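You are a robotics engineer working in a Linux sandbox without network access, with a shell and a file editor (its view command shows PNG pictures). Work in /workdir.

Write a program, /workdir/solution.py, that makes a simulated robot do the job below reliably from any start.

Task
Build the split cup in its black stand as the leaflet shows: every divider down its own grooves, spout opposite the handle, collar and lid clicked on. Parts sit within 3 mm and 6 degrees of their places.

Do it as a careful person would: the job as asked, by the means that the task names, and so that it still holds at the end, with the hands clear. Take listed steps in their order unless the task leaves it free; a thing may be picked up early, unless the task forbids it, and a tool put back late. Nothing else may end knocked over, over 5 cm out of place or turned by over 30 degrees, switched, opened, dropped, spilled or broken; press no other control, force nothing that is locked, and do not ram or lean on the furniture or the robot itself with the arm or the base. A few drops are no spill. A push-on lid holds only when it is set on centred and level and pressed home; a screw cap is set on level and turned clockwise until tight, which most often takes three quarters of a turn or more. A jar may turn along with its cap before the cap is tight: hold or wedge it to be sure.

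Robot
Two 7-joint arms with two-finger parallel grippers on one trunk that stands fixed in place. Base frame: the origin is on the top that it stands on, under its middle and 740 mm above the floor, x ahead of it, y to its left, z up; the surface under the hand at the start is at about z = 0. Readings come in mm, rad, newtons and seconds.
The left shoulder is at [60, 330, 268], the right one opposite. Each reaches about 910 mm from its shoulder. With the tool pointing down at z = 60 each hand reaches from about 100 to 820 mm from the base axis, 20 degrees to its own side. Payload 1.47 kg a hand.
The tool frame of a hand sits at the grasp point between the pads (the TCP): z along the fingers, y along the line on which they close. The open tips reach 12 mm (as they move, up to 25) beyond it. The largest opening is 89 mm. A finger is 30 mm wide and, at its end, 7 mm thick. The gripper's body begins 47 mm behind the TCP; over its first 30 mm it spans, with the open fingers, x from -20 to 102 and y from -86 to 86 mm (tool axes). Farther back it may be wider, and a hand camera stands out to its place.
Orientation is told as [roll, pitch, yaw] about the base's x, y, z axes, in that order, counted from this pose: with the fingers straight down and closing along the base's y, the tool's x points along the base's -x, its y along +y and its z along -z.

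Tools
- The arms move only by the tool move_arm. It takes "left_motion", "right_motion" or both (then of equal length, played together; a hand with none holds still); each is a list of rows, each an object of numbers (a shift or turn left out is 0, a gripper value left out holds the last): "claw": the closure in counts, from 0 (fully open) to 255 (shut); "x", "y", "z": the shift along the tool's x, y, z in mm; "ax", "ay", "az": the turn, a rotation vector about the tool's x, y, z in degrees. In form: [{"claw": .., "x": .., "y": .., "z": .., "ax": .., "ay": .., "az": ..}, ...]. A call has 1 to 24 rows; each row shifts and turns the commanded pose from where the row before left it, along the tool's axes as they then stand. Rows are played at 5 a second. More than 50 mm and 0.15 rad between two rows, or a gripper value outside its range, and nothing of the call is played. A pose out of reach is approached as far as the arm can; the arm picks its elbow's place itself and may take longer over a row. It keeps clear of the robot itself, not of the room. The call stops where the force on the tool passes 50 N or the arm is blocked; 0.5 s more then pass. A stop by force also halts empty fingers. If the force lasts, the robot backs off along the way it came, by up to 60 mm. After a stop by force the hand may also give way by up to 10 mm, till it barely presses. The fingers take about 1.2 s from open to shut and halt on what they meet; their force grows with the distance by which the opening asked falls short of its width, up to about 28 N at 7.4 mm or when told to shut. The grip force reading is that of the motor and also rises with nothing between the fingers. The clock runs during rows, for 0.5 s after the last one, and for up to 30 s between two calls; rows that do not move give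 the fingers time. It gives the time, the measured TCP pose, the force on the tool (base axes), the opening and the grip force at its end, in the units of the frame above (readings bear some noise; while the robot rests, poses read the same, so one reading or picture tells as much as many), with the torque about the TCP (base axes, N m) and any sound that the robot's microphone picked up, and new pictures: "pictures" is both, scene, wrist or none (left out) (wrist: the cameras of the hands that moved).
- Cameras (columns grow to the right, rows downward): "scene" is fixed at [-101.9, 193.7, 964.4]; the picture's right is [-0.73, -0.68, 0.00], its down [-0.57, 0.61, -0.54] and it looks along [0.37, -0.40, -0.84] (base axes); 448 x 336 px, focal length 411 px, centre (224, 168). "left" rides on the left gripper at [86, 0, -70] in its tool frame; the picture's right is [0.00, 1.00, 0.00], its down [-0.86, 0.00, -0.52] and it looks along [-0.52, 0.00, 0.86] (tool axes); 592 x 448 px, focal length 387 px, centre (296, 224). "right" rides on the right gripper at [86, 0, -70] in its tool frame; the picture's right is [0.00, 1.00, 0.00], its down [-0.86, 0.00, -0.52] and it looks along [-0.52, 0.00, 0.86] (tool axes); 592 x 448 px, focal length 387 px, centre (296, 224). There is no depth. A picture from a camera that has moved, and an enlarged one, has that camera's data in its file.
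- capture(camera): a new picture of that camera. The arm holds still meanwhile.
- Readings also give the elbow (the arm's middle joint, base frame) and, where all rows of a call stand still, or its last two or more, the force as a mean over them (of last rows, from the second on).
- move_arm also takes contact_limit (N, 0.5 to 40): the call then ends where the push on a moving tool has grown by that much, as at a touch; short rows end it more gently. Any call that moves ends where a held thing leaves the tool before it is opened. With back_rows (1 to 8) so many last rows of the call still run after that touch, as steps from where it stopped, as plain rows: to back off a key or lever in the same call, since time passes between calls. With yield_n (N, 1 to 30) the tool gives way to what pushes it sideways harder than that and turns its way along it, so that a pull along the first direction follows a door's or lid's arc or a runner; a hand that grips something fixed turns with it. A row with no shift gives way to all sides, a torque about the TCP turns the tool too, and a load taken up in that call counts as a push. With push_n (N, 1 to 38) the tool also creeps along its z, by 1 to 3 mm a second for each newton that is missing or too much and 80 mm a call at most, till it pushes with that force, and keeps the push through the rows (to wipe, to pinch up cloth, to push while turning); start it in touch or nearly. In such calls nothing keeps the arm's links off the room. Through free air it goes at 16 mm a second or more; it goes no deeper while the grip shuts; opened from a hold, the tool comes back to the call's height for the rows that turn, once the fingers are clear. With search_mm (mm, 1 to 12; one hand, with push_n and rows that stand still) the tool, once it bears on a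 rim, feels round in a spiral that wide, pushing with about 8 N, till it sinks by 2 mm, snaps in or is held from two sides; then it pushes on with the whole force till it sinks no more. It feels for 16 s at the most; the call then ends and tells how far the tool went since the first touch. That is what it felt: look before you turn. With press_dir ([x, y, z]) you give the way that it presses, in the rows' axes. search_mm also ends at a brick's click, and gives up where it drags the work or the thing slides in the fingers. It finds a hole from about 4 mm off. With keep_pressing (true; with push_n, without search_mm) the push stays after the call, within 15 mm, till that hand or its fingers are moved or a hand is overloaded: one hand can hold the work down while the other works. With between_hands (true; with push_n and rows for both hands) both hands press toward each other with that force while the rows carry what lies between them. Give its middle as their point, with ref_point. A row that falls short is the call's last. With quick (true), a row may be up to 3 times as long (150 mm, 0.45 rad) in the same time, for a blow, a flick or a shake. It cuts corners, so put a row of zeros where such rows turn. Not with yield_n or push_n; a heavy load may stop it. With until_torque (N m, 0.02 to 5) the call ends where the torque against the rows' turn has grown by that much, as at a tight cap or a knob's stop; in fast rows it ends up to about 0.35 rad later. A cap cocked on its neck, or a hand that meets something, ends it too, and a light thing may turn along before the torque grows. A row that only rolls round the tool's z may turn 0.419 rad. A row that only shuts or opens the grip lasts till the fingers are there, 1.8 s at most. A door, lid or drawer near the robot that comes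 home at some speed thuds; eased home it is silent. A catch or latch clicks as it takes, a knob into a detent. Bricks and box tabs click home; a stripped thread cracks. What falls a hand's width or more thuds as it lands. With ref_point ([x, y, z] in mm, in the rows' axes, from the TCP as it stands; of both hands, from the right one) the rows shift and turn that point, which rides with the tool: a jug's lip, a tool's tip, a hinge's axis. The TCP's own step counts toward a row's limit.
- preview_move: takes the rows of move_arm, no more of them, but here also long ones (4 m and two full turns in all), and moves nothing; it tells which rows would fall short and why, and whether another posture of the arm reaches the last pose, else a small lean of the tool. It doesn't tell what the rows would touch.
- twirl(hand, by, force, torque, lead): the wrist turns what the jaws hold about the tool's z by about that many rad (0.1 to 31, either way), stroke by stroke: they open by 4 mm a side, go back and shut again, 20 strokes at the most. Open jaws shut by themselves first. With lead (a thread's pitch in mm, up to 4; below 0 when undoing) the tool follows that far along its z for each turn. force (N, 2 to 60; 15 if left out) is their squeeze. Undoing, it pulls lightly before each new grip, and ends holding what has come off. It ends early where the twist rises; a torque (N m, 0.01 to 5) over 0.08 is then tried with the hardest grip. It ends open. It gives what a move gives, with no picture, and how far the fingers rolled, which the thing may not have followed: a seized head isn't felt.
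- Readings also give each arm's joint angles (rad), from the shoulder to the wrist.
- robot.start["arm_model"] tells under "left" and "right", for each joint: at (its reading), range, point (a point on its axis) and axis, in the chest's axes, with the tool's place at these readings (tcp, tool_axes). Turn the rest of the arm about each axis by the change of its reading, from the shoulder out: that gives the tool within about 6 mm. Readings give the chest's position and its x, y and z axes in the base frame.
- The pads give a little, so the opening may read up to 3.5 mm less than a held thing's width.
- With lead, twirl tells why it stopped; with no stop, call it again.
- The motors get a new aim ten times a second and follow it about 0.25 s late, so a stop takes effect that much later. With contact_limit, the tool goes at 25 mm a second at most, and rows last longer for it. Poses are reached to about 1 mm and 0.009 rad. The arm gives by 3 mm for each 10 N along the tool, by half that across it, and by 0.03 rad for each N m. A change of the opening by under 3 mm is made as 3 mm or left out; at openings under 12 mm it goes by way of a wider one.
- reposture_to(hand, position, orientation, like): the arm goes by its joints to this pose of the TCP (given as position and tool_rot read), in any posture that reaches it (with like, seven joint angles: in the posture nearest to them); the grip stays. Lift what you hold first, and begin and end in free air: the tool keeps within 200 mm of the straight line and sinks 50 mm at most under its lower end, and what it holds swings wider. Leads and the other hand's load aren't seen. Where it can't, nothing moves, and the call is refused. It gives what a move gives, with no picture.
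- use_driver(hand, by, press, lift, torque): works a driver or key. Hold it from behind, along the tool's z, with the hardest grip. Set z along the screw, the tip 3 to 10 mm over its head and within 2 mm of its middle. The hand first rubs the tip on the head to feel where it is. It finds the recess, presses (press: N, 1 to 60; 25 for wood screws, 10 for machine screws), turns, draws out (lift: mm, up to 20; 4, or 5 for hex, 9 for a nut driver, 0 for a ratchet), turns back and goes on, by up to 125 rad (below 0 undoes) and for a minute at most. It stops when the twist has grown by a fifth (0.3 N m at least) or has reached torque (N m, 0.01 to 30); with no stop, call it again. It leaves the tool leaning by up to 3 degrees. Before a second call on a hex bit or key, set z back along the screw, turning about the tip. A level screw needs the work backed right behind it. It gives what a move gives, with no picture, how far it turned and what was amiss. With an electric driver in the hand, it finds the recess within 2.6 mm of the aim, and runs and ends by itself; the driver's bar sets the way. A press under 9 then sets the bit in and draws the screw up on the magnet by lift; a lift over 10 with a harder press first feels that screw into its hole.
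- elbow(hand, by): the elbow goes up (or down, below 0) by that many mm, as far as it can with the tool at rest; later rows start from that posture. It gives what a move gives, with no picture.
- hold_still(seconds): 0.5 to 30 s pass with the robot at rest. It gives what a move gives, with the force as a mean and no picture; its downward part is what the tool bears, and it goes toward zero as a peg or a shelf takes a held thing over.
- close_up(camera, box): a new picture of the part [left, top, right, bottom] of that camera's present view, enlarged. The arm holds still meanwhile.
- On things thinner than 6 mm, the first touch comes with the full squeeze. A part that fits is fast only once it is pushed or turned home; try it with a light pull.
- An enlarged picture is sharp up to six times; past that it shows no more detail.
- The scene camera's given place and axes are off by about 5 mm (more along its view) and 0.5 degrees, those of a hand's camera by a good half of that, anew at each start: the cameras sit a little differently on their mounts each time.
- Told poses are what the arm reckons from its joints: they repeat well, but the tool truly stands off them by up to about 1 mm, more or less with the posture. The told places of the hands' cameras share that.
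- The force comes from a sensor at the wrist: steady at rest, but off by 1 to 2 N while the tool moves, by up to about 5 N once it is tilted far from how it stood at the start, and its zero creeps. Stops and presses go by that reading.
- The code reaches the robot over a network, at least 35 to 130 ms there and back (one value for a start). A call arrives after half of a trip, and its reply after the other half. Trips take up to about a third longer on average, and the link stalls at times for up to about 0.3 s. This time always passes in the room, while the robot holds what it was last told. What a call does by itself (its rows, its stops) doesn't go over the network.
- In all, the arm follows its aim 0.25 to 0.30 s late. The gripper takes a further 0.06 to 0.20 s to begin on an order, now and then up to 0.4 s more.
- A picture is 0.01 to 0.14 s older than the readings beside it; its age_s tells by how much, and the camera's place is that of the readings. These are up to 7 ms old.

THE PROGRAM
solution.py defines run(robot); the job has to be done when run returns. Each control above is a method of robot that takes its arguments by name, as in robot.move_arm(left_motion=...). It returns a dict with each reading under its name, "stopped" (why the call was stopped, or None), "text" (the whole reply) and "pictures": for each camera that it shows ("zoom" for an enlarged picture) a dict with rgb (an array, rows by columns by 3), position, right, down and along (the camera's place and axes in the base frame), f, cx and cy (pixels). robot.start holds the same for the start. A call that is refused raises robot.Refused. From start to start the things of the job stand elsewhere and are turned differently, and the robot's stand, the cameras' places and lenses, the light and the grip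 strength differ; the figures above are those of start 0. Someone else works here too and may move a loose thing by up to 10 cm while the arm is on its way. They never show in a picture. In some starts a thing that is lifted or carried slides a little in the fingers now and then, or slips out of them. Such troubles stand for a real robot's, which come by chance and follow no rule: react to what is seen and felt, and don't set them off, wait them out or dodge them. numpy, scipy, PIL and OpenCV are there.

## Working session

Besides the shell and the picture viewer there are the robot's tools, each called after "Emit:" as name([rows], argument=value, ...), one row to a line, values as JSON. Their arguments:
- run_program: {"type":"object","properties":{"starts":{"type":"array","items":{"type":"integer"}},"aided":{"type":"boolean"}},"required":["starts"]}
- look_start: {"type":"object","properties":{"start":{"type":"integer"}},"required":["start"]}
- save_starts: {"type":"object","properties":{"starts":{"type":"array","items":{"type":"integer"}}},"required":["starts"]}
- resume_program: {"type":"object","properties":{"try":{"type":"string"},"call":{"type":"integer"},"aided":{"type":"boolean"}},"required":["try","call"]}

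Start 0 reads:
time_s: 0.0
left_position: [462.7, 3.1, 345.5]
left_tool_rot: [0.0, -0.001, 0.0]
left_force: [0.0, 0.0, 0.0]
left_wrist_torque: [0.0, 0.0, 0.0]
left_width: 89.0
left_finger_force: 0.0
left_joint angles: [0.48, 0.148, 0.225, 1.529, -0.033, 1.468, -2.436]
left_elbow: [137.9, 276.0, 549.9]
right_position: [205.1, -703.4, 263.5]
right_tool_rot: [0.0, 0.0, 0.0]
right_force: [0.0, 0.0, 0.0]
right_wrist_torque: [0.0, 0.0, 0.0]
right_width: 89.0
right_finger_force: 0.0
right_joint angles: [-1.196, -0.253, -0.003, 2.201, -0.002, 1.192, 1.941]
right_elbow: [52.1, -308.9, 564.9]
chest position: [0.1, -0.0, 268.0]
chest axes: [[1.0, 0.0004, 0.0], [-0.0004, 1.0, 0.0], [0.0, 0.0, 1.0]]
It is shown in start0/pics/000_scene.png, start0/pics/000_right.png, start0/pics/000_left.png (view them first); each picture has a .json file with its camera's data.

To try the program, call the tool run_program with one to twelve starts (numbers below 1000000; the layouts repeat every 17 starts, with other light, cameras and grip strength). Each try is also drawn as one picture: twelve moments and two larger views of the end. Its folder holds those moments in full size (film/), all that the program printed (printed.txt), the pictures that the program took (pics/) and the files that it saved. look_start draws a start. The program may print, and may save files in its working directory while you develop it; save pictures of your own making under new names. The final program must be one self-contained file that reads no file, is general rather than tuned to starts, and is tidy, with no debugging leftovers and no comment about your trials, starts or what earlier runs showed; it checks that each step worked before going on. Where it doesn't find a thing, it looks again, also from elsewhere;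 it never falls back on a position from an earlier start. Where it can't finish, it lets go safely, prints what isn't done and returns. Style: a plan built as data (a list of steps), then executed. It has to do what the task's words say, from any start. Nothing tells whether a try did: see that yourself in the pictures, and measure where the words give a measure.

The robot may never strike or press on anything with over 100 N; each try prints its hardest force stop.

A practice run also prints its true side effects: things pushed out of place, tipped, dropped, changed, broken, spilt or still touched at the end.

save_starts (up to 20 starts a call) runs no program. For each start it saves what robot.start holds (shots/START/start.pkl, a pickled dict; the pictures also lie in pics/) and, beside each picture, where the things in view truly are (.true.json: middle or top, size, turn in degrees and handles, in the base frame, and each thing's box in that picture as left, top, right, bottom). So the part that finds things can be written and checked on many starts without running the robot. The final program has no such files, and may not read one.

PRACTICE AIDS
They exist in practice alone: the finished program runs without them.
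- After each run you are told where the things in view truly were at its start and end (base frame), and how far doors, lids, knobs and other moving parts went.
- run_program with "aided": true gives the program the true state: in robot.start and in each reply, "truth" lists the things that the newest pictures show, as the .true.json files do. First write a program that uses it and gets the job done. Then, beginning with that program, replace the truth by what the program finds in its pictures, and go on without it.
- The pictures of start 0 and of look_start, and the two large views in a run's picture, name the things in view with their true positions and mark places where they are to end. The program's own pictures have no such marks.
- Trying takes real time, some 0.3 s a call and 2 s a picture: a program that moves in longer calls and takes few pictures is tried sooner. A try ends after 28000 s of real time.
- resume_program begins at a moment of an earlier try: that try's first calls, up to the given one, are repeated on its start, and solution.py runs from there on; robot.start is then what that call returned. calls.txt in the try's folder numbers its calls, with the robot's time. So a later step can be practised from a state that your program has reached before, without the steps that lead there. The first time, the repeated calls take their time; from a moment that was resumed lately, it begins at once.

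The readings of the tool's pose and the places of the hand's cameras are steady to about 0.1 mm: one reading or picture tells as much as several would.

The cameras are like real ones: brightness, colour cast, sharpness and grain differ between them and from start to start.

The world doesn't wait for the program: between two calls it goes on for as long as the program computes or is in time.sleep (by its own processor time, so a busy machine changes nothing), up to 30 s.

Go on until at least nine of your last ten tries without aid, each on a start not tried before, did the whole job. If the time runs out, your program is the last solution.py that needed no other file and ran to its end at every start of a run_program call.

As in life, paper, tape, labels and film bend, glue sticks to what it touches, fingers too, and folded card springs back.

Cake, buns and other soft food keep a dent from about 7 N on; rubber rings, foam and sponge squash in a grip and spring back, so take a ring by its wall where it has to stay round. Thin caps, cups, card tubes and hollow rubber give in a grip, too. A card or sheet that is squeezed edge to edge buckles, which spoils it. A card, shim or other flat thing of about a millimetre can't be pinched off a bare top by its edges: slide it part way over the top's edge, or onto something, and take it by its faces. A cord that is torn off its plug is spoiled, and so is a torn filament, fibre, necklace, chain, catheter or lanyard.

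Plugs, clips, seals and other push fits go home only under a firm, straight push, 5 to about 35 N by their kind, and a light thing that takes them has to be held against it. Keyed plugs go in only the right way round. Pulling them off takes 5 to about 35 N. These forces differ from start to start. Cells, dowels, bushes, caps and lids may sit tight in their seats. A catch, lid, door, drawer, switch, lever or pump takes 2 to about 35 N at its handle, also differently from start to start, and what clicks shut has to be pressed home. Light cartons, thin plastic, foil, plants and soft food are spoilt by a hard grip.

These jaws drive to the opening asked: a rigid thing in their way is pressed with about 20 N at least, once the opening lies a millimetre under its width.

```bash
cd /workdir && ls -laR . | head -50 && cat start0/pics/*.json; nproc; free -g; python3 -c "import cv2, numpy, scipy; print(cv2.__version__, numpy.__version__, scipy.__version__)"
```

```text
.:
total 16
drwxr-xr-x  4 agent agent 4096 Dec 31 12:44 .
drwxr-xr-x 22 root  root  4096 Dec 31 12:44 ..
drwxr-xr-x  2 agent agent 4096 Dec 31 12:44 pics
drwxr-xr-x  3 agent agent 4096 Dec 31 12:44 start0

./pics:
total 8
drwxr-xr-x 2 agent agent 4096 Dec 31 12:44 .
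drwxr-xr-x 4 agent agent 4096 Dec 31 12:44 ..

./start0:
total 12
drwxr-xr-x 3 agent agent 4096 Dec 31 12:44 .
drwxr-xr-x 4 agent agent 4096 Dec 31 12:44 ..
drwxr-xr-x 2 agent agent 4096 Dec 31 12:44 pics

./start0/pics:
total 880
drwxr-xr-x 2 agent agent   4096 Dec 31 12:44 .
drwxr-xr-x 3 agent agent   4096 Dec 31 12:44 ..
-rw-r--r-- 1 agent agent    192 Jan  1  1970 000_left.json
-rw-r--r-- 1 agent agent 326403 Jan  1  1970 000_left.png
-rw-r--r-- 1 agent agent    194 Jan  1  1970 000_right.json
-rw-r--r-- 1 agent agent 316559 Jan  1  1970 000_right.png
-rw-r--r-- 1 agent agent    196 Jan  1  1970 000_scene.json
-rw-r--r-- 1 agent agent 232874 Jan  1  1970 000_scene.png
{"position": [375.6, 3.1, 414.6], "right": [-0.0018, 1.0, -0.0012], "down": [0.8555, 0.0022, 0.5178], "along": [0.5178, -0.0001, -0.8555], "f": 386.7, "cx": 296.0, "cy": 224.0, "age_s": 0.047}{"position": [119.4, -703.1, 333.2], "right": [-0.0016, 1.0, -0.0016], "down": [0.8551, 0.0022, 0.5184], "along": [0.5184, -0.0006, -0.8551], "f": 386.7, "cx": 296.0, "cy": 224.0, "age_s": 0.04}{"position": [-101.9, 193.7, 964.4], "right": [-0.7287, -0.6848, 0.0], "down": [-0.5743, 0.6112, -0.5447], "along": [0.373, -0.3969, -0.8387], "f": 410.6, "cx": 224.0, "cy": 168.0, "age_s": 0.033}2
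               total        used        free      shared  buff/cache   available
Mem:               3           0           3           0           0           3
Swap:              0           0           0
4.12.0 2.3.5 1.16.1
```

View /workdir/start0/pics/000_scene.png

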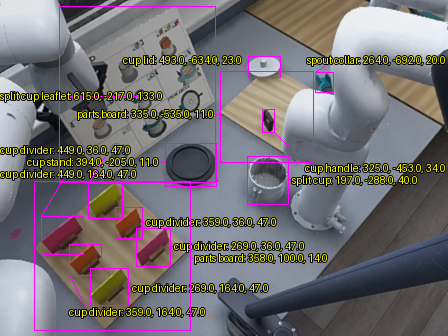

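View /workdir/start0/pics/000_left.png

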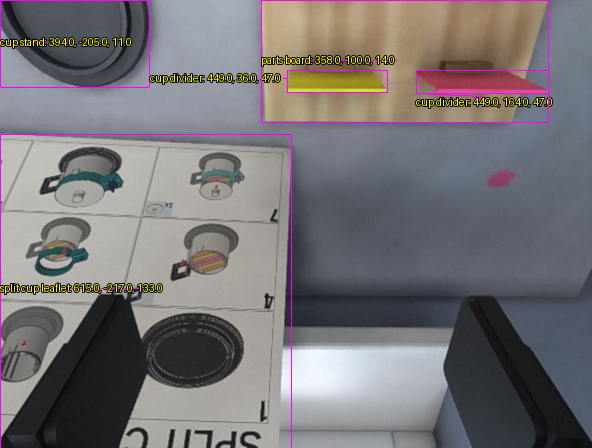

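View /workdir/start0/pics/000_right.png

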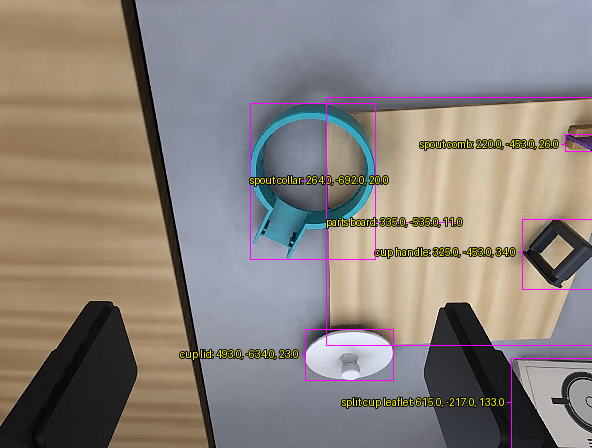

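Emit:
save_starts(starts=[0,1,2,3,4,5,6,7,8,9,10,11,12,13,14,15,16])

```text
shots/0: start.pkl, pics/000_scene.true.json, pics/000_right.true.json, pics/000_left.true.json
shots/1: start.pkl, pics/000_scene.true.json, pics/000_right.true.json, pics/000_left.true.json
shots/2: start.pkl, pics/000_scene.true.json, pics/000_right.true.json, pics/000_left.true.json
shots/3: start.pkl, pics/000_scene.true.json, pics/000_right.true.json, pics/000_left.true.json
shots/4: start.pkl, pics/000_scene.true.json, pics/000_right.true.json, pics/000_left.true.json
shots/5: start.pkl, pics/000_scene.true.json, pics/000_right.true.json, pics/000_left.true.json
shots/6: start.pkl, pics/000_scene.true.json, pics/000_right.true.json, pics/000_left.true.json
shots/7: start.pkl, pics/000_scene.true.json, pics/000_right.true.json, pics/000_left.true.json
shots/8: start.pkl, pics/000_scene.true.json, pics/000_right.true.json, pics/000_left.true.json
shots/9: start.pkl, pics/000_scene.true.json, pics/000_right.true.json, pics/000_left.true.json
shots/10: start.pkl, pics/000_scene.true.json, pics/000_right.true.json, pics/000_left.true.json
shots/11: start.pkl, pics/000_scene.true.json, pics/000_right.true.json, pics/000_left.true.json
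shots/12: start.pkl, pics/000_scene.true.json, pics/000_right.true.json, pics/000_left.true.json
shots/13: start.pkl, pics/000_scene.true.json, pics/000_right.true.json, pics/000_left.true.json
shots/14: start.pkl, pics/000_scene.true.json, pics/000_right.true.json, pics/000_left.true.json
shots/15: start.pkl, pics/000_scene.true.json, pics/000_right.true.json, pics/000_left.true.json
shots/16: start.pkl, pics/000_scene.true.json, pics/000_right.true.json, pics/000_left.true.json
```

```bash
cd /workdir && ls shots/0 shots/0/pics && cat shots/0/pics/000_scene.true.json; echo; cat shots/0/pics/000_right.true.json; python3 -c "
import pickle
d=pickle.load(open('shots/0/start.pkl','rb'))
for k,v in d.items():
    if k!='pictures': print(k, v)
    else:
        for c,p in v.items(): print(c,{a:(b if a!='rgb' else (b.shape,b.dtype)) for a,b in p.items()})
"
```

```text
shots/0:
pics
start.pkl

shots/0/pics:
000_left.json
000_left.png
000_left.true.json
000_right.json
000_right.png
000_right.true.json
000_scene.json
000_scene.png
000_scene.true.json
{"time_s": 0.0, "things": [{"name": "cup stand", "centre": [394.0, -205.0, 11.0], "size": [140.0, 140.0, 22.0], "yaw": -26.0, "tilt": 0, "foot_top_z": [0.0, 22.0], "box": [165, 143, 216, 186]}, {"name": "split cup", "centre": [197.0, -288.0, 40.0], "size": [106.0, 101.0, 80.0], "yaw": 101.0, "tilt": 0, "foot_top_z": [0.0, 80.0], "box": [247, 156, 288, 204]}, {"name": "cup divider", "centre": [449.0, 164.0, 47.0], "size": [89.0, 3.0, 75.0], "yaw": -90.0, "tilt": 1, "foot_top_z": [9.0, 84.0], "box": [41, 216, 83, 254]}, {"name": "cup divider", "centre": [269.0, 36.0, 47.0], "size": [89.0, 3.0, 75.0], "yaw": -90.0, "tilt": 1, "foot_top_z": [9.0, 84.0], "box": [136, 228, 170, 266]}, {"name": "cup divider", "centre": [269.0, 164.0, 47.0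], "size": [81.0, 3.0, 75.0], "yaw": -90.0, "tilt": 1, "foot_top_z": [9.0, 84.0], "box": [90, 268, 128, 305]}, {"name": "cup divider", "centre": [449.0, 36.0, 47.0], "size": [81.0, 3.0, 75.0], "yaw": -90.0, "tilt": 1, "foot_top_z": [9.0, 84.0], "box": [88, 183, 122, 218]}, {"name": "cup divider", "centre": [359.0, 36.0, 47.0], "size": [63.0, 3.0, 75.0], "yaw": -90.0, "tilt": 1, "foot_top_z": [9.0, 84.0], "box": [115, 207, 142, 238]}, {"name": "cup divider", "centre": [359.0, 164.0, 47.0], "size": [63.0, 3.0, 75.0], "yaw": -90.0, "tilt": 1, "foot_top_z": [9.0, 84.0], "box": [69, 244, 101, 275]}, {"name": "cup handle", "centre": [325.0, -453.0, 34.0], "size": [46.0, 14.0, 50.0], "yaw": 157.0, "tilt": 0, "foot_top_z": [9.0, 59.0], "box": [262, 109, 274, 132]}, {"name": "spout comb", "centre": [220.0, -453.0, 26.0], "size": [3.0, 31.0, 34.0], "yaw": 4.0, "tilt": 0, "foot_top_z": [9.0, 43.0]}, {"name": "spout collar", "centre": [264.0, -692.0, 20.0], "size": [140.0, 103.0, 29.0], "yaw": 156.0, "tilt": 7, "foot_top_z": [-3.0, 44.0], "box": [315, 72, 333, 92]}, {"name": "cup lid", "centre": [493.0, -634.0, 23.0], "size": [105.0, 105.0, 32.0], "yaw": 32.0, "tilt": 10, "foot_top_z": [-4.0, 51.0], "box": [248, 56, 280, 77]}, {"name": "parts board", "centre": [335.0, -535.0, 11.0], "size": [260.0, 280.0, 21.0], "yaw": -86.0, "tilt": 0, "foot_top_z": [0.0, 21.0], "box": [220, 71, 313, 162]}, {"name": "parts board", "centre": [358.0, 100.0, 14.0], "size": [260.0, 280.0, 27.0], "yaw": -90.0, "tilt": 0, "foot_top_z": [0.0, 27.0], "box": [34, 181, 190, 330]}, {"name": "split cup leaflet", "centre": [615.0, -217.0, 133.0], "size": [420.0, 193.0, 265.0], "yaw": -93.0, "tilt": 0, "foot_top_z": [0.0, 265.0], "box": [59, 6, 215, 182]}]}
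{"time_s": 0.0, "things": [{"name": "cup stand", "centre": [394.0, -205.0, 11.0], "size": [140.0, 140.0, 22.0], "yaw": -26.0, "tilt": 0, "foot_top_z": [0.0, 22.0]}, {"name": "split cup", "centre": [197.0, -288.0, 40.0], "size": [106.0, 101.0, 80.0], "yaw": 101.0, "tilt": 0, "foot_top_z": [0.0, 80.0]}, {"name": "cup divider", "centre": [449.0, 164.0, 47.0], "size": [89.0, 3.0, 75.0], "yaw": -90.0, "tilt": 1, "foot_top_z": [9.0, 84.0]}, {"name": "cup divider", "centre": [269.0, 36.0, 47.0], "size": [89.0, 3.0, 75.0], "yaw": -90.0, "tilt": 1, "foot_top_z": [9.0, 84.0]}, {"name": "cup divider", "centre": [269.0, 164.0, 47.0], "size": [81.0, 3.0, 75.0], "yaw": -90.0, "tilt": 1, "foot_top_z": [9.0, 84.0]}, {"name": "cup divider", "centre": [449.0, 36.0, 47.0], "size": [81.0, 3.0, 75.0], "yaw": -90.0, "tilt": 1, "foot_top_z": [9.0, 84.0]}, {"name": "cup divider", "centre": [359.0, 36.0, 47.0], "size": [63.0, 3.0, 75.0], "yaw": -90.0, "tilt": 1, "foot_top_z": [9.0, 84.0]}, {"name": "cup divider", "centre": [359.0, 164.0, 47.0], "size": [63.0, 3.0, 75.0], "yaw": -90.0, "tilt": 1, "foot_top_z": [9.0, 84.0]}, {"name": "cup handle", "centre": [325.0, -453.0, 34.0], "size": [46.0, 14.0, 50.0], "yaw": 157.0, "tilt": 0, "foot_top_z": [9.0, 59.0], "box": [522, 219, 592, 289]}, {"name": "spout comb", "centre": [220.0, -453.0, 26.0], "size": [3.0, 31.0, 34.0], "yaw": 4.0, "tilt": 0, "foot_top_z": [9.0, 43.0], "box": [565, 134, 592, 151]}, {"name": "spout collar", "centre": [264.0, -692.0, 20.0], "size": [140.0, 103.0, 29.0], "yaw": 156.0, "tilt": 7, "foot_top_z": [-3.0, 44.0], "box": [250, 103, 375, 259]}, {"name": "cup lid", "centre": [493.0, -634.0, 23.0], "size": [105.0, 105.0, 32.0], "yaw": 32.0, "tilt": 10, "foot_top_z": [-4.0, 51.0], "box": [305, 329, 393, 380]}, {"name": "parts board",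 "centre": [335.0, -535.0, 11.0], "size": [260.0, 280.0, 21.0], "yaw": -86.0, "tilt": 0, "foot_top_z": [0.0, 21.0], "box": [326, 97, 592, 345]}, {"name": "parts board", "centre": [358.0, 100.0, 14.0], "size": [260.0, 280.0, 27.0], "yaw": -90.0, "tilt": 0, "foot_top_z": [0.0, 27.0]}, {"name": "split cup leaflet", "centre": [615.0, -217.0, 133.0], "size": [420.0, 193.0, 265.0], "yaw": -93.0, "tilt": 0, "foot_top_z": [0.0, 265.0], "box": [511, 358, 592, 448]}]}stopped None
text time_s: 0.0
left_position: [462.7, 3.1, 345.5]
left_tool_rot: [0.0, -0.001, 0.0]
left_force: [0.0, 0.0, 0.0]
left_wrist_torque: [0.0, 0.0, 0.0]
left_width: 89.0
left_finger_force: 0.0
left_joint angles: [0.48, 0.148, 0.225, 1.529, -0.033, 1.468, -2.436]
left_elbow: [137.9, 276.0, 549.9]
right_position: [205.1, -703.4, 263.5]
right_tool_rot: [0.0, 0.0, 0.0]
right_force: [0.0, 0.0, 0.0]
right_wrist_torque: [0.0, 0.0, 0.0]
right_width: 89.0
right_finger_force: 0.0
right_joint angles: [-1.196, -0.253, -0.003, 2.201, -0.002, 1.192, 1.941]
right_elbow: [52.1, -308.9, 564.9]
chest position: [0.1, -0.0, 268.0]
chest axes: [[1.0, 0.0004, 0.0], [-0.0004, 1.0, 0.0], [0.0, 0.0, 1.0]]
time_s 0.0
left_position [462.7, 3.1, 345.5]
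left_tool_rot [0.0, -0.001, 0.0]
left_force [0.0, 0.0, 0.0]
left_wrist_torque [0.0, 0.0, 0.0]
left_width 89.0
left_finger_force 0.0
left_joint angles [0.48, 0.148, 0.225, 1.529, -0.033, 1.468, -2.436]
left_elbow [137.9, 276.0, 549.9]
right_position [205.1, -703.4, 263.5]
right_tool_rot [0.0, 0.0, 0.0]
right_force [0.0, 0.0, 0.0]
right_wrist_torque [0.0, 0.0, 0.0]
right_width 89.0
right_finger_force 0.0
right_joint angles [-1.196, -0.253, -0.003, 2.201, -0.002, 1.192, 1.941]
right_elbow [52.1, -308.9, 564.9]
chest position [0.1, -0.0, 268.0]
chest axes [[1.0, 0.0004, 0.0], [-0.0004, 1.0, 0.0], [0.0, 0.0, 1.0]]
scene {'position': array([-101.9,  193.7,  964.4]), 'right': array([-0.7287, -0.6848,  0.    ]), 'down': array([-0.5743,  0.6112, -0.5447]), 'along': array([ 0.373 , -0.3969, -0.8387]), 'f': 410.6, 'cx': 224.0, 'cy': 168.0, 'age_s': 0.033, 'rgb': ((336, 448, 3), dtype('uint8'))}
right {'position': array([ 119.4, -703.1,  333.2]), 'right': array([-0.0016,  1.    , -0.0016]), 'down': array([0.8551, 0.0022, 0.5184]), 'along': array([ 5.184e-01, -6.000e-04, -8.551e-01]), 'f': 386.7, 'cx': 296.0, 'cy': 224.0, 'age_s': 0.04, 'rgb': ((448, 592, 3), dtype('uint8'))}
left {'position': array([375.6,   3.1, 414.6]), 'right': array([-0.0018,  1.    , -0.0012]), 'down': array([0.8555, 0.0022, 0.5178]), 'along': array([ 5.178e-01, -1.000e-04, -8.555e-01]), 'f': 386.7, 'cx': 296.0, 'cy': 224.0, 'age_s': 0.047, 'rgb': ((448, 592, 3), dtype('uint8'))}
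arm_model {'left': {'at': [0.48014, 0.14783, 0.22427, 1.52943, -0.03281, 1.46817, -2.43596], 'range': [[-3.05433, 3.05433], [-2.02458, 2.05949], [-3.05433, 3.05433], [-0.05236, 3.15905], [-3.05433, 3.05433], [-1.65806, 3.10669], [-3.05433, 3.05433]], 'point': [[60.0, 330.0, 0.0], [60.0, 330.0, 0.0], [98.3, 310.1, 289.8], [137.8, 276.3, 282.3], [404.9, 52.2, 324.2], [404.9, 52.2, 324.2], [462.7, 2.9, 227.2]], 'axis': [[0.0, 0.0, -1.0], [0.462, 0.8869, 0.0], [-0.1307, 0.0681, -0.9891], [0.6455, 0.7631, -0.0328], [-0.7573, 0.645, 0.1026], [0.6484, 0.7613, -0.0001], [0.0002, -0.0001, 1.0]], 'slides': [False, False, False, False, False, False, False], 'tcp': [462.7, 2.9, 77.4], 'tool_axes': [[-1.0, -0.0002, 0.0002], [-0.0002, 1.0, 0.0001], [-0.0002, 0.0001, -1.0]]}, 'right': {'at': [-1.19607, -0.25237, -0.00419, 2.20156, -0.00122, 1.19189, 1.9415], 'range': [[-3.05433, 3.05433], [-2.02458, 2.05949], [-3.05433, 3.05433], [-0.05236, 3.15905], [-3.05433, 3.05433], [-1.65806, 3.10669], [-3.05433, 3.05433]], 'point': [[60.0, -330.0, 0.0], [60.0, -330.0, 0.0], [33.2, -261.9, 283.8], [51.6, -309.3, 296.9], [177.3, -632.6, 242.3], [177.3, -632.6, 242.3], [204.9, -703.5, 145.3]], 'axis': [[0.0, 0.0, 1.0], [0.9306, 0.366, 0.0], [-0.0914, 0.2324, 0.9683], [0.9321, 0.3621, 0.0011], [0.3369, -0.866, -0.3695], [0.932, 0.3626, -0.0001], [0.0, -0.0004, -1.0]], 'slides': [False, False, False, False, False, False, False], 'tcp': [204.9, -703.6, -4.4], 'tool_axes': [[-1.0, -0.0003, 0.0], [-0.0003, 1.0, -0.0004], [0.0, -0.0004, -1.0]]}}
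```

```bash
cd /workdir && python3 -c "
import json,pickle
for s in range(17):
    t=json.load(open(f'shots/{s}/pics/000_scene.true.json'))['things']
    d=pickle.load(open(f'shots/{s}/start.pkl','rb'))
    print('==',s,d['left_position'],d['left_tool_rot'],d['right_position'],d['right_tool_rot'],d['chest position'],d['pictures']['scene']['position'],d['pictures']['scene']['f'],d['pictures']['left']['f'],d['pictures']['left']['rgb'].shape,d['pictures']['scene']['rgb'].shape)
    for x in t: print('  ',x['name'],x['centre'],x['size'],x['yaw'],x['tilt'],x['foot_top_z'], [k for k in x if k not in ('name','centre','size','yaw','tilt','foot_top_z','box')] or '')
"
python3 -c "
from PIL import Image
import os
os.chdir('/workdir')
ims=[Image.open(f'shots/{s}/pics/000_scene.png') for s in range(17)]
print([i.size for i in ims])
for k in range(3):
    W=Image.new('RGB',(640*3,480*2))
    for j,im in enumerate(ims[k*6:k*6+6]):
        W.paste(im.resize((640,480)),(640*(j%3),480*(j//3)))
    W.save(f'/tmp/sc{k}.png')
"
```

```text
== 0 [462.7, 3.1, 345.5] [0.0, -0.001, 0.0] [205.1, -703.4, 263.5] [0.0, 0.0, 0.0] [0.1, -0.0, 268.0] [-101.9  193.7  964.4] 410.6 386.7 (448, 592, 3) (336, 448, 3)
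   cup stand [394.0, -205.0, 11.0] [140.0, 140.0, 22.0] -26.0 0 [0.0, 22.0] 
   split cup [197.0, -288.0, 40.0] [106.0, 101.0, 80.0] 101.0 0 [0.0, 80.0] 
   cup divider [449.0, 164.0, 47.0] [89.0, 3.0, 75.0] -90.0 1 [9.0, 84.0] 
   cup divider [269.0, 36.0, 47.0] [89.0, 3.0, 75.0] -90.0 1 [9.0, 84.0] 
   cup divider [269.0, 164.0, 47.0] [81.0, 3.0, 75.0] -90.0 1 [9.0, 84.0] 
   cup divider [449.0, 36.0, 47.0] [81.0, 3.0, 75.0] -90.0 1 [9.0, 84.0] 
   cup divider [359.0, 36.0, 47.0] [63.0, 3.0, 75.0] -90.0 1 [9.0, 84.0] 
   cup divider [359.0, 164.0, 47.0] [63.0, 3.0, 75.0] -90.0 1 [9.0, 84.0] 
   cup handle [325.0, -453.0, 34.0] [46.0, 14.0, 50.0] 157.0 0 [9.0, 59.0] 
   spout comb [220.0, -453.0, 26.0] [3.0, 31.0, 34.0] 4.0 0 [9.0, 43.0] 
   spout collar [264.0, -692.0, 20.0] [140.0, 103.0, 29.0] 156.0 7 [-3.0, 44.0] 
   cup lid [493.0, -634.0, 23.0] [105.0, 105.0, 32.0] 32.0 10 [-4.0, 51.0] 
   parts board [335.0, -535.0, 11.0] [260.0, 280.0, 21.0] -86.0 0 [0.0, 21.0] 
   parts board [358.0, 100.0, 14.0] [260.0, 280.0, 27.0] -90.0 0 [0.0, 27.0] 
   split cup leaflet [615.0, -217.0, 133.0] [420.0, 193.0, 265.0] -93.0 0 [0.0, 265.0] 
== 1 [463.6, 1.4, 340.7] [-0.005, 0.002, 0.003] [401.9, -499.9, 293.1] [0.0, -0.004, -0.002] [-0.1, 0.1, 268.1] [   42.  -1056.5   727.1] 390.1 386.7 (448, 592, 3) (336, 448, 3)
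   cup stand [365.0, -196.0, 11.0] [140.0, 140.0, 22.0] 43.0 0 [0.0, 22.0] 
   split cup [366.0, -429.0, 49.0] [106.0, 101.0, 80.0] -96.0 0 [9.0, 89.0] 
   cup divider [444.0, 164.0, 47.0] [89.0, 3.0, 75.0] -91.0 1 [9.0, 84.0] 
   cup divider [262.0, 38.0, 47.0] [89.0, 3.0, 75.0] -91.0 1 [9.0, 84.0] 
   cup divider [264.0, 166.0, 47.0] [81.0, 3.0, 75.0] -91.0 1 [9.0, 84.0] 
   cup divider [442.0, 36.0, 47.0] [81.0, 3.0, 75.0] -91.0 1 [9.0, 84.0] 
   cup divider [352.0, 37.0, 47.0] [63.0, 3.0, 75.0] -91.0 1 [9.0, 84.0] 
   cup divider [354.0, 165.0, 47.0] [63.0, 3.0, 75.0] -91.0 1 [9.0, 84.0] 
   spout comb [203.0, -432.0, 26.0] [3.0, 31.0, 34.0] -2.0 0 [9.0, 43.0] 
   spout collar [162.0, -582.0, 23.0] [140.0, 103.0, 29.0] -116.0 8 [-2.0, 48.0] 
   cup lid [414.0, -638.0, 25.0] [105.0, 105.0, 32.0] -55.0 0 [9.0, 41.0] 
   parts board [310.0, -525.0, 11.0] [260.0, 280.0, 21.0] -92.0 0 [0.0, 21.0] 
   split cup leaflet [617.0, -202.0, 133.0] [420.0, 193.0, 265.0] -89.0 0 [0.0, 265.0] 
   parts board [352.0, 101.0, 14.0] [260.0, 280.0, 27.0] -91.0 0 [0.0, 27.0] 
== 2 [463.2, -16.6, 296.0] [0.002, 0.0, 0.0] [219.9, -697.3, 311.7] [0.0, 0.0, 0.0] [-0.1, -0.1, 268.0] [-217.9  240.6  855.1] 461.6 386.7 (448, 592, 3) (336, 448, 3)
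   cup stand [375.0, -182.0, 11.0] [140.0, 140.0, 22.0] -48.0 0 [0.0, 22.0] 
   split cup [407.0, -422.0, 49.0] [106.0, 101.0, 80.0] -51.0 0 [9.0, 89.0] 
   cup divider [449.0, 164.0, 47.0] [89.0, 3.0, 75.0] -90.0 1 [9.0, 84.0] 
   cup divider [269.0, 36.0, 47.0] [89.0, 3.0, 75.0] -90.0 1 [9.0, 84.0] 
   cup divider [269.0, 164.0, 47.0] [81.0, 3.0, 75.0] -90.0 1 [9.0, 84.0] 
   cup divider [449.0, 36.0, 47.0] [81.0, 3.0, 75.0] -90.0 1 [9.0, 84.0] 
   cup divider [359.0, 36.0, 47.0] [63.0, 3.0, 75.0] -90.0 1 [9.0, 84.0] 
   cup divider [359.0, 164.0, 47.0] [63.0, 3.0, 75.0] -90.0 1 [9.0, 84.0] 
   cup handle [176.0, -359.0, 7.0] [46.0, 14.0, 50.0] 44.0 90 [0.0, 14.0] 
   spout comb [235.0, -410.0, 26.0] [3.0, 31.0, 34.0] -13.0 0 [9.0, 43.0] 
   spout collar [151.0, -601.0, 19.0] [140.0, 103.0, 29.0] 43.0 7 [-5.0, 42.0] 
   cup lid [358.0, -660.0, 25.0] [105.0, 105.0, 32.0] 72.0 0 [9.0, 41.0] 
   split cup leaflet [620.0, -172.0, 133.0] [420.0, 193.0, 265.0] -86.0 0 [0.0, 265.0] 
   parts board [358.0, 100.0, 14.0] [260.0, 280.0, 27.0] -90.0 0 [0.0, 27.0] 
   parts board [322.0, -522.0, 11.0] [260.0, 280.0, 21.0] -103.0 0 [0.0, 21.0] 
== 3 [452.5, 98.2, 250.6] [0.0, 0.0, 0.001] [500.5, -376.0, 242.7] [0.0, 0.0, 0.0] [0.2, -0.0, 268.2] [  60.6 -167.9 1178.2] 455.9 386.7 (448, 592, 3) (336, 448, 3)
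   cup stand [383.0, -167.0, 11.0] [140.0, 140.0, 22.0] -72.0 0 [0.0, 22.0] 
   split cup [154.0, -120.0, 40.0] [106.0, 101.0, 80.0] 121.0 0 [0.0, 80.0] 
   cup divider [435.0, 270.0, 47.0] [89.0, 3.0, 75.0] -87.0 1 [9.0, 84.0] 
   cup divider [262.0, 133.0, 47.0] [89.0, 3.0, 75.0] -87.0 1 [9.0, 84.0] 
   cup divider [255.0, 260.0, 47.0] [81.0, 3.0, 75.0] -87.0 1 [9.0, 84.0] 
   cup divider [442.0, 142.0, 47.0] [81.0, 3.0, 75.0] -87.0 1 [9.0, 84.0] 
   cup divider [352.0, 137.0, 47.0] [63.0, 3.0, 75.0] -87.0 1 [9.0, 84.0] 
   cup divider [345.0, 265.0, 47.0] [63.0, 3.0, 75.0] -87.0 1 [9.0, 84.0] 
   cup handle [457.0, -461.0, 34.0] [46.0, 14.0, 50.0] -136.0 0 [9.0, 59.0] 
   spout comb [245.0, -370.0, 26.0] [3.0, 31.0, 34.0] 0.0 0 [9.0, 43.0] 
   spout collar [222.0, -571.0, 20.0] [140.0, 103.0, 29.0] 81.0 8 [-6.0, 46.0] 
   cup lid [430.0, -600.0, 23.0] [105.0, 105.0, 32.0] -132.0 10 [-5.0, 52.0] 
   parts board [347.0, 201.0, 14.0] [260.0, 280.0, 27.0] -87.0 0 [0.0, 27.0] 
   parts board [355.0, -460.0, 11.0] [260.0, 280.0, 21.0] -90.0 0 [0.0, 21.0] 
   split cup leaflet [629.0, -121.0, 133.0] [420.0, 193.0, 265.0] -90.0 0 [0.0, 265.0] 
== 4 [461.6, -30.3, 304.7] [0.0, 0.002, 0.003] [425.8, -427.3, 293.7] [-0.002, 0.002, 0.002] [0.0, 0.1, 268.0] [  -30.3 -1135.7   541.8] 424.4 386.7 (448, 592, 3) (336, 448, 3)
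   cup stand [364.0, -184.0, 11.0] [140.0, 140.0, 22.0] 34.0 0 [0.0, 22.0] 
   split cup [421.0, -472.0, 49.0] [106.0, 101.0, 80.0] -86.0 0 [9.0, 89.0] 
   cup divider [433.0, 156.0, 47.0] [89.0, 3.0, 75.0] -94.0 1 [9.0, 84.0] 
   cup divider [246.0, 39.0, 47.0] [89.0, 3.0, 75.0] -94.0 1 [9.0, 84.0] 
   cup divider [254.0, 167.0, 47.0] [81.0, 3.0, 75.0] -94.0 1 [9.0, 84.0] 
   cup divider [425.0, 28.0, 47.0] [81.0, 3.0, 75.0] -94.0 1 [9.0, 84.0] 
   cup divider [336.0, 33.0, 47.0] [63.0, 3.0, 75.0] -94.0 1 [9.0, 84.0] 
   cup divider [344.0, 161.0, 47.0] [63.0, 3.0, 75.0] -94.0 1 [9.0, 84.0] 
   cup handle [293.0, -342.0, 25.0] [46.0, 14.0, 50.0] -154.0 0 [0.0, 50.0] 
   spout comb [236.0, -428.0, 26.0] [3.0, 31.0, 34.0] -8.0 0 [9.0, 43.0] 
   spout collar [173.0, -611.0, 22.0] [140.0, 103.0, 29.0] 131.0 7 [-2.0, 46.0] 
   cup lid [490.0, -636.0, 21.0] [105.0, 105.0, 32.0] -22.0 7 [-2.0, 45.0] 
   split cup leaflet [617.0, -184.0, 133.0] [420.0, 193.0, 265.0] -93.0 0 [0.0, 265.0] 
   parts board [333.0, -532.0, 11.0] [260.0, 280.0, 21.0] -98.0 0 [0.0, 21.0] 
   parts board [339.0, 97.0, 14.0] [260.0, 280.0, 27.0] -94.0 0 [0.0, 27.0] 
== 5 [463.2, 1.1, 259.1] [-0.002, 0.003, 0.003] [462.3, -459.5, 341.0] [0.0, 0.0, 0.002] [0.0, 0.0, 268.0] [  30.2 -901.5  816.1] 337.4 386.7 (448, 592, 3) (336, 448, 3)
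   cup stand [370.0, -239.0, 11.0] [140.0, 140.0, 22.0] -90.0 0 [0.0, 22.0] 
   split cup [381.0, -396.0, 49.0] [106.0, 101.0, 80.0] -71.0 0 [9.0, 89.0] 
   cup divider [449.0, 164.0, 47.0] [89.0, 3.0, 75.0] -90.0 1 [9.0, 84.0] 
   cup divider [269.0, 36.0, 47.0] [89.0, 3.0, 75.0] -90.0 1 [9.0, 84.0] 
   cup divider [269.0, 164.0, 47.0] [81.0, 3.0, 75.0] -90.0 1 [9.0, 84.0] 
   cup divider [449.0, 36.0, 47.0] [81.0, 3.0, 75.0] -90.0 1 [9.0, 84.0] 
   cup divider [359.0, 36.0, 47.0] [63.0, 3.0, 75.0] -90.0 1 [9.0, 84.0] 
   cup divider [359.0, 164.0, 47.0] [63.0, 3.0, 75.0] -90.0 1 [9.0, 84.0] 
   cup handle [558.0, -512.0, 25.0] [46.0, 14.0, 50.0] -133.0 0 [0.0, 50.0] 
   spout comb [191.0, -398.0, 26.0] [3.0, 31.0, 34.0] 7.0 0 [9.0, 43.0] 
   spout collar [202.0, -618.0, 21.0] [140.0, 103.0, 29.0] -16.0 7 [0.0, 41.0] 
   cup lid [385.0, -601.0, 25.0] [105.0, 105.0, 32.0] -106.0 11 [-5.0, 54.0] 
   parts board [358.0, 100.0, 14.0] [260.0, 280.0, 27.0] -90.0 0 [0.0, 27.0] 
   split cup leaflet [626.0, -257.0, 133.0] [420.0, 193.0, 265.0] -89.0 0 [0.0, 265.0] 
   parts board [310.0, -475.0, 11.0] [260.0, 280.0, 21.0] -83.0 0 [0.0, 21.0] 
== 6 [388.7, -46.3, 297.8] [0.0, 0.0, 0.0] [353.6, -542.5, 260.8] [0.0, 0.0, 0.0] [-0.1, 0.1, 268.0] [   33.7 -1080.5   725.6] 400.3 386.7 (448, 592, 3) (336, 448, 3)
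   cup stand [374.0, -246.0, 11.0] [140.0, 140.0, 22.0] 7.0 0 [0.0, 22.0] 
   split cup [372.0, -440.0, 49.0] [106.0, 101.0, 80.0] -93.0 0 [9.0, 89.0] 
   cup divider [423.0, 158.0, 47.0] [89.0, 3.0, 75.0] -95.0 1 [9.0, 84.0] 
   cup divider [232.0, 47.0, 47.0] [89.0, 3.0, 75.0] -95.0 1 [9.0, 84.0] 
   cup divider [244.0, 174.0, 47.0] [81.0, 3.0, 75.0] -95.0 1 [9.0, 84.0] 
   cup divider [412.0, 30.0, 47.0] [81.0, 3.0, 75.0] -95.0 1 [9.0, 84.0] 
   cup divider [322.0, 38.0, 47.0] [63.0, 3.0, 75.0] -95.0 1 [9.0, 84.0] 
   cup divider [334.0, 166.0, 47.0] [63.0, 3.0, 75.0] -95.0 1 [9.0, 84.0] 
   cup handle [333.0, -75.0, 25.0] [46.0, 14.0, 50.0] -178.0 0 [0.0, 50.0] 
   spout comb [209.0, -445.0, 26.0] [3.0, 31.0, 34.0] 8.0 0 [9.0, 43.0] 
   spout collar [276.0, -639.0, 24.0] [140.0, 103.0, 29.0] -107.0 0 [9.0, 38.0] 
   cup lid [494.0, -637.0, 23.0] [105.0, 105.0, 32.0] 45.0 10 [-3.0, 49.0] 
   parts board [330.0, -518.0, 11.0] [260.0, 280.0, 21.0] -82.0 0 [0.0, 21.0] 
   parts board [327.0, 102.0, 14.0] [260.0, 280.0, 27.0] -95.0 0 [0.0, 27.0] 
   split cup leaflet [622.0, -251.0, 133.0] [420.0, 193.0, 265.0] -87.0 0 [0.0, 265.0] 
== 7 [356.2, 532.1, 331.2] [0.0, 0.002, -0.002] [389.4, 39.3, 305.0] [0.0, 0.0, 0.002] [-0.1, 0.0, 268.0] [-103.8 1012.7  542.3] 461.6 386.7 (448, 592, 3) (336, 448, 3)
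   cup stand [365.0, 143.0, 11.0] [140.0, 140.0, 22.0] 178.0 0 [0.0, 22.0] 
   split cup [437.0, -49.0, 49.0] [106.0, 101.0, 80.0] -78.0 0 [9.0, 89.0] 
   cup divider [426.0, 571.0, 47.0] [89.0, 3.0, 75.0] -86.0 1 [9.0, 84.0] 
   cup divider [254.0, 432.0, 47.0] [89.0, 3.0, 75.0] -86.0 1 [9.0, 84.0] 
   cup divider [246.0, 560.0, 47.0] [81.0, 3.0, 75.0] -86.0 1 [9.0, 84.0] 
   cup divider [434.0, 443.0, 47.0] [81.0, 3.0, 75.0] -86.0 1 [9.0, 84.0] 
   cup divider [344.0, 438.0, 47.0] [63.0, 3.0, 75.0] -86.0 1 [9.0, 84.0] 
   cup divider [336.0, 565.0, 47.0] [63.0, 3.0, 75.0] -86.0 1 [9.0, 84.0] 
   cup handle [562.0, -239.0, 25.0] [46.0, 14.0, 50.0] 66.0 0 [0.0, 50.0] 
   spout comb [248.0, -30.0, 26.0] [3.0, 31.0, 34.0] 0.0 0 [9.0, 43.0] 
   spout collar [132.0, 121.0, 15.0] [140.0, 103.0, 29.0] 97.0 0 [0.0, 29.0] 
   cup lid [279.0, -123.0, 25.0] [105.0, 105.0, 32.0] -86.0 0 [9.0, 41.0] 
   parts board [339.0, 501.0, 14.0] [260.0, 280.0, 27.0] -86.0 0 [0.0, 27.0] 
   parts board [358.0, -120.0, 11.0] [260.0, 280.0, 21.0] -90.0 0 [0.0, 21.0] 
   split cup leaflet [612.0, 203.0, 133.0] [420.0, 193.0, 265.0] -89.0 0 [0.0, 265.0] 
== 8 [462.1, 30.0, 333.5] [0.0, 0.0, 0.002] [404.9, -503.0, 267.7] [-0.002, 0.0, 0.002] [-0.1, -0.0, 268.2] [-63.2 307.2 865.2] 443.2 386.7 (448, 592, 3) (336, 448, 3)
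   cup stand [373.0, -177.0, 11.0] [140.0, 140.0, 22.0] -41.0 0 [0.0, 22.0] 
   split cup [375.0, -395.0, 49.0] [106.0, 101.0, 80.0] -135.0 0 [9.0, 89.0] 
   cup divider [427.0, 156.0, 47.0] [89.0, 3.0, 75.0] -93.0 1 [9.0, 84.0] 
   cup divider [241.0, 38.0, 47.0] [89.0, 3.0, 75.0] -93.0 1 [9.0, 84.0] 
   cup divider [248.0, 166.0, 47.0] [81.0, 3.0, 75.0] -93.0 1 [9.0, 84.0] 
   cup divider [420.0, 28.0, 47.0] [81.0, 3.0, 75.0] -93.0 1 [9.0, 84.0] 
   cup divider [330.0, 33.0, 47.0] [63.0, 3.0, 75.0] -93.0 1 [9.0, 84.0] 
   cup handle [180.0, -411.0, 25.0] [46.0, 14.0, 50.0] -96.0 0 [0.0, 50.0] 
   spout comb [248.0, -430.0, 26.0] [3.0, 31.0, 34.0] 0.0 0 [9.0, 43.0] 
   spout collar [294.0, -616.0, 24.0] [140.0, 103.0, 29.0] 16.0 0 [9.0, 38.0] 
   cup lid [595.0, -520.0, 16.0] [105.0, 105.0, 32.0] -111.0 0 [0.0, 32.0] 
   parts board [358.0, -520.0, 11.0] [260.0, 280.0, 21.0] -90.0 0 [0.0, 21.0] 
   split cup leaflet [618.0, -168.0, 133.0] [420.0, 193.0, 265.0] -87.0 0 [0.0, 265.0] 
   parts board [333.0, 97.0, 14.0] [260.0, 280.0, 27.0] -93.0 0 [0.0, 27.0] 
== 9 [412.5, 483.8, 282.4] [0.0, 0.0, 0.0] [462.2, 28.2, 277.8] [0.0, 0.0, -0.002] [0.0, -0.1, 268.1] [-127.  -340.6  994.2] 461.6 386.7 (448, 592, 3) (336, 448, 3)
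   cup stand [379.0, 133.0, 11.0] [140.0, 140.0, 22.0] -153.0 0 [0.0, 22.0] 
   split cup [419.0, -84.0, 49.0] [106.0, 101.0, 80.0] -85.0 0 [9.0, 89.0] 
   cup divider [449.0, 564.0, 47.0] [89.0, 3.0, 75.0] -90.0 1 [9.0, 84.0] 
   cup divider [269.0, 436.0, 47.0] [89.0, 3.0, 75.0] -90.0 1 [9.0, 84.0] 
   cup divider [449.0, 436.0, 47.0] [81.0, 3.0, 75.0] -90.0 1 [9.0, 84.0] 
   cup divider [359.0, 436.0, 47.0] [63.0, 3.0, 75.0] -90.0 1 [9.0, 84.0] 
   cup divider [359.0, 564.0, 47.0] [63.0, 3.0, 75.0] -90.0 1 [9.0, 84.0] 
   cup handle [348.0, 258.0, 25.0] [46.0, 14.0, 50.0] -178.0 0 [0.0, 50.0] 
   spout comb [233.0, -42.0, 26.0] [3.0, 31.0, 34.0] -7.0 0 [9.0, 43.0] 
   spout collar [135.0, 110.0, 15.0] [140.0, 103.0, 29.0] -1.0 0 [0.0, 29.0] 
   cup lid [422.0, -298.0, 23.0] [105.0, 105.0, 32.0] 9.0 10 [-3.0, 50.0] 
   parts board [358.0, 500.0, 14.0] [260.0, 280.0, 27.0] -90.0 0 [0.0, 27.0] 
   split cup leaflet [603.0, 190.0, 133.0] [420.0, 193.0, 265.0] -90.0 0 [0.0, 265.0] 
   parts board [332.0, -144.0, 11.0] [260.0, 280.0, 21.0] -97.0 0 [0.0, 21.0] 
== 10 [512.3, 17.9, 288.7] [0.0, 0.0, 0.002] [366.6, -417.9, 325.0] [0.0, 0.0, 0.0] [0.1, 0.0, 268.2] [ -578.7 -1262.7  1356.1] 461.6 386.7 (448, 592, 3) (336, 448, 3)
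   cup stand [372.0, -156.0, 11.0] [140.0, 140.0, 22.0] 175.0 0 [0.0, 22.0] 
   split cup [298.0, -418.0, 49.0] [106.0, 101.0, 80.0] 90.0 0 [9.0, 89.0] 
   cup divider [449.0, 164.0, 47.0] [89.0, 3.0, 75.0] -90.0 1 [9.0, 84.0] 
   cup divider [449.0, 36.0, 47.0] [81.0, 3.0, 75.0] -90.0 1 [9.0, 84.0] 
   cup divider [359.0, 36.0, 47.0] [63.0, 3.0, 75.0] -90.0 1 [9.0, 84.0] 
   cup divider [359.0, 164.0, 47.0] [63.0, 3.0, 75.0] -90.0 1 [9.0, 84.0] 
   cup handle [557.0, -545.0, 25.0] [46.0, 14.0, 50.0] 8.0 0 [0.0, 50.0] 
   spout collar [164.0, -616.0, 20.0] [140.0, 103.0, 29.0] 53.0 8 [-7.0, 47.0] 
   cup lid [410.0, -702.0, 22.0] [105.0, 105.0, 32.0] 129.0 7 [-4.0, 47.0] 
   parts board [358.0, 100.0, 14.0] [260.0, 280.0, 27.0] -90.0 0 [0.0, 27.0] 
   split cup leaflet [619.0, -225.0, 133.0] [420.0, 193.0, 265.0] -90.0 0 [0.0, 265.0] 
   parts board [321.0, -532.0, 11.0] [260.0, 280.0, 21.0] -96.0 0 [0.0, 21.0] 
== 11 [462.2, -26.7, 325.6] [0.0, 0.001, 0.0] [459.3, -447.2, 279.7] [0.0, 0.0, 0.0] [0.1, -0.0, 267.9] [-124.6   39.7 1413.9] 461.6 386.7 (448, 592, 3) (336, 448, 3)
   cup stand [358.0, -179.0, 11.0] [140.0, 140.0, 22.0] 81.0 0 [0.0, 22.0] 
   split cup [348.0, -410.0, 46.0] [106.0, 101.0, 80.0] 39.0 7 [-3.0, 94.0] 
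   cup divider [449.0, 164.0, 47.0] [89.0, 3.0, 75.0] -90.0 1 [9.0, 84.0] 
   cup divider [269.0, 36.0, 47.0] [89.0, 3.0, 75.0] -90.0 1 [9.0, 84.0] 
   cup divider [269.0, 164.0, 47.0] [81.0, 3.0, 75.0] -90.0 1 [9.0, 84.0] 
   cup divider [449.0, 36.0, 47.0] [81.0, 3.0, 75.0] -90.0 1 [9.0, 84.0] 
   cup divider [359.0, 36.0, 47.0] [63.0, 3.0, 75.0] -90.0 1 [9.0, 84.0] 
   cup divider [359.0, 164.0, 47.0] [63.0, 3.0, 75.0] -90.0 1 [9.0, 84.0] 
   cup handle [137.0, -254.0, 25.0] [46.0, 14.0, 50.0] -35.0 0 [0.0, 50.0] 
   spout collar [220.0, -676.0, 22.0] [140.0, 103.0, 29.0] -139.0 6 [-1.0, 44.0] 
   cup lid [422.0, -639.0, 25.0] [105.0, 105.0, 32.0] 97.0 0 [9.0, 41.0] 
   parts board [361.0, -568.0, 11.0] [260.0, 280.0, 21.0] -86.0 0 [0.0, 21.0] 
   split cup leaflet [620.0, -202.0, 133.0] [420.0, 193.0, 265.0] -93.0 0 [0.0, 265.0] 
   parts board [358.0, 100.0, 14.0] [260.0, 280.0, 27.0] -90.0 0 [0.0, 27.0] 
== 12 [530.7, 37.2, 257.2] [0.0, 0.0, 0.0] [408.8, -493.3, 325.3] [0.0, 0.0, 0.002] [0.1, 0.0, 268.0] [ -78.  -943.4  791.5] 391.0 386.7 (448, 592, 3) (336, 448, 3)
   cup stand [360.0, -168.0, 11.0] [140.0, 140.0, 22.0] 121.0 0 [0.0, 22.0] 
   split cup [408.0, -367.0, 46.0] [106.0, 101.0, 80.0] 61.0 8 [-4.0, 96.0] 
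   cup divider [442.0, 170.0, 47.0] [89.0, 3.0, 75.0] -88.0 1 [9.0, 84.0] 
   cup divider [446.0, 42.0, 47.0] [81.0, 3.0, 75.0] -88.0 1 [9.0, 84.0] 
   cup divider [356.0, 40.0, 47.0] [63.0, 3.0, 75.0] -88.0 1 [9.0, 84.0] 
   cup divider [352.0, 168.0, 47.0] [63.0, 3.0, 75.0] -88.0 1 [9.0, 84.0] 
   cup handle [408.0, -723.0, 25.0] [46.0, 14.0, 50.0] 122.0 0 [0.0, 50.0] 
   spout comb [248.0, -430.0, 26.0] [3.0, 31.0, 34.0] 0.0 0 [9.0, 43.0] 
   spout collar [252.0, -620.0, 24.0] [140.0, 103.0, 29.0] 107.0 0 [9.0, 38.0] 
   cup lid [450.0, -553.0, 25.0] [105.0, 105.0, 32.0] -134.0 0 [9.0, 41.0] 
   split cup leaflet [627.0, -178.0, 133.0] [420.0, 193.0, 265.0] -89.0 0 [0.0, 265.0] 
   parts board [353.0, 104.0, 14.0] [260.0, 280.0, 27.0] -88.0 0 [0.0, 27.0] 
   parts board [358.0, -520.0, 11.0] [260.0, 280.0, 21.0] -90.0 0 [0.0, 21.0] 
[(448, 336), (448, 336), (448, 336), (448, 336), (448, 336), (448, 336), (448, 336), (448, 336), (448, 336), (448, 336), (448, 336), (448, 336), (448, 336), (448, 336), (448, 336), (448, 336), (448, 336)]Traceback (most recent call last):
  File "<string>", line 7, in <module>
    for x in t: print('  ',x['name'],x['centre'],x['size'],x['yaw'],x['tilt'],x['foot_top_z'], [k for k in x if k not in ('name','centre','size','yaw','tilt','foot_top_z','box')] or '')
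                                                 ~^^^^^^^^
KeyError: 'size'
```

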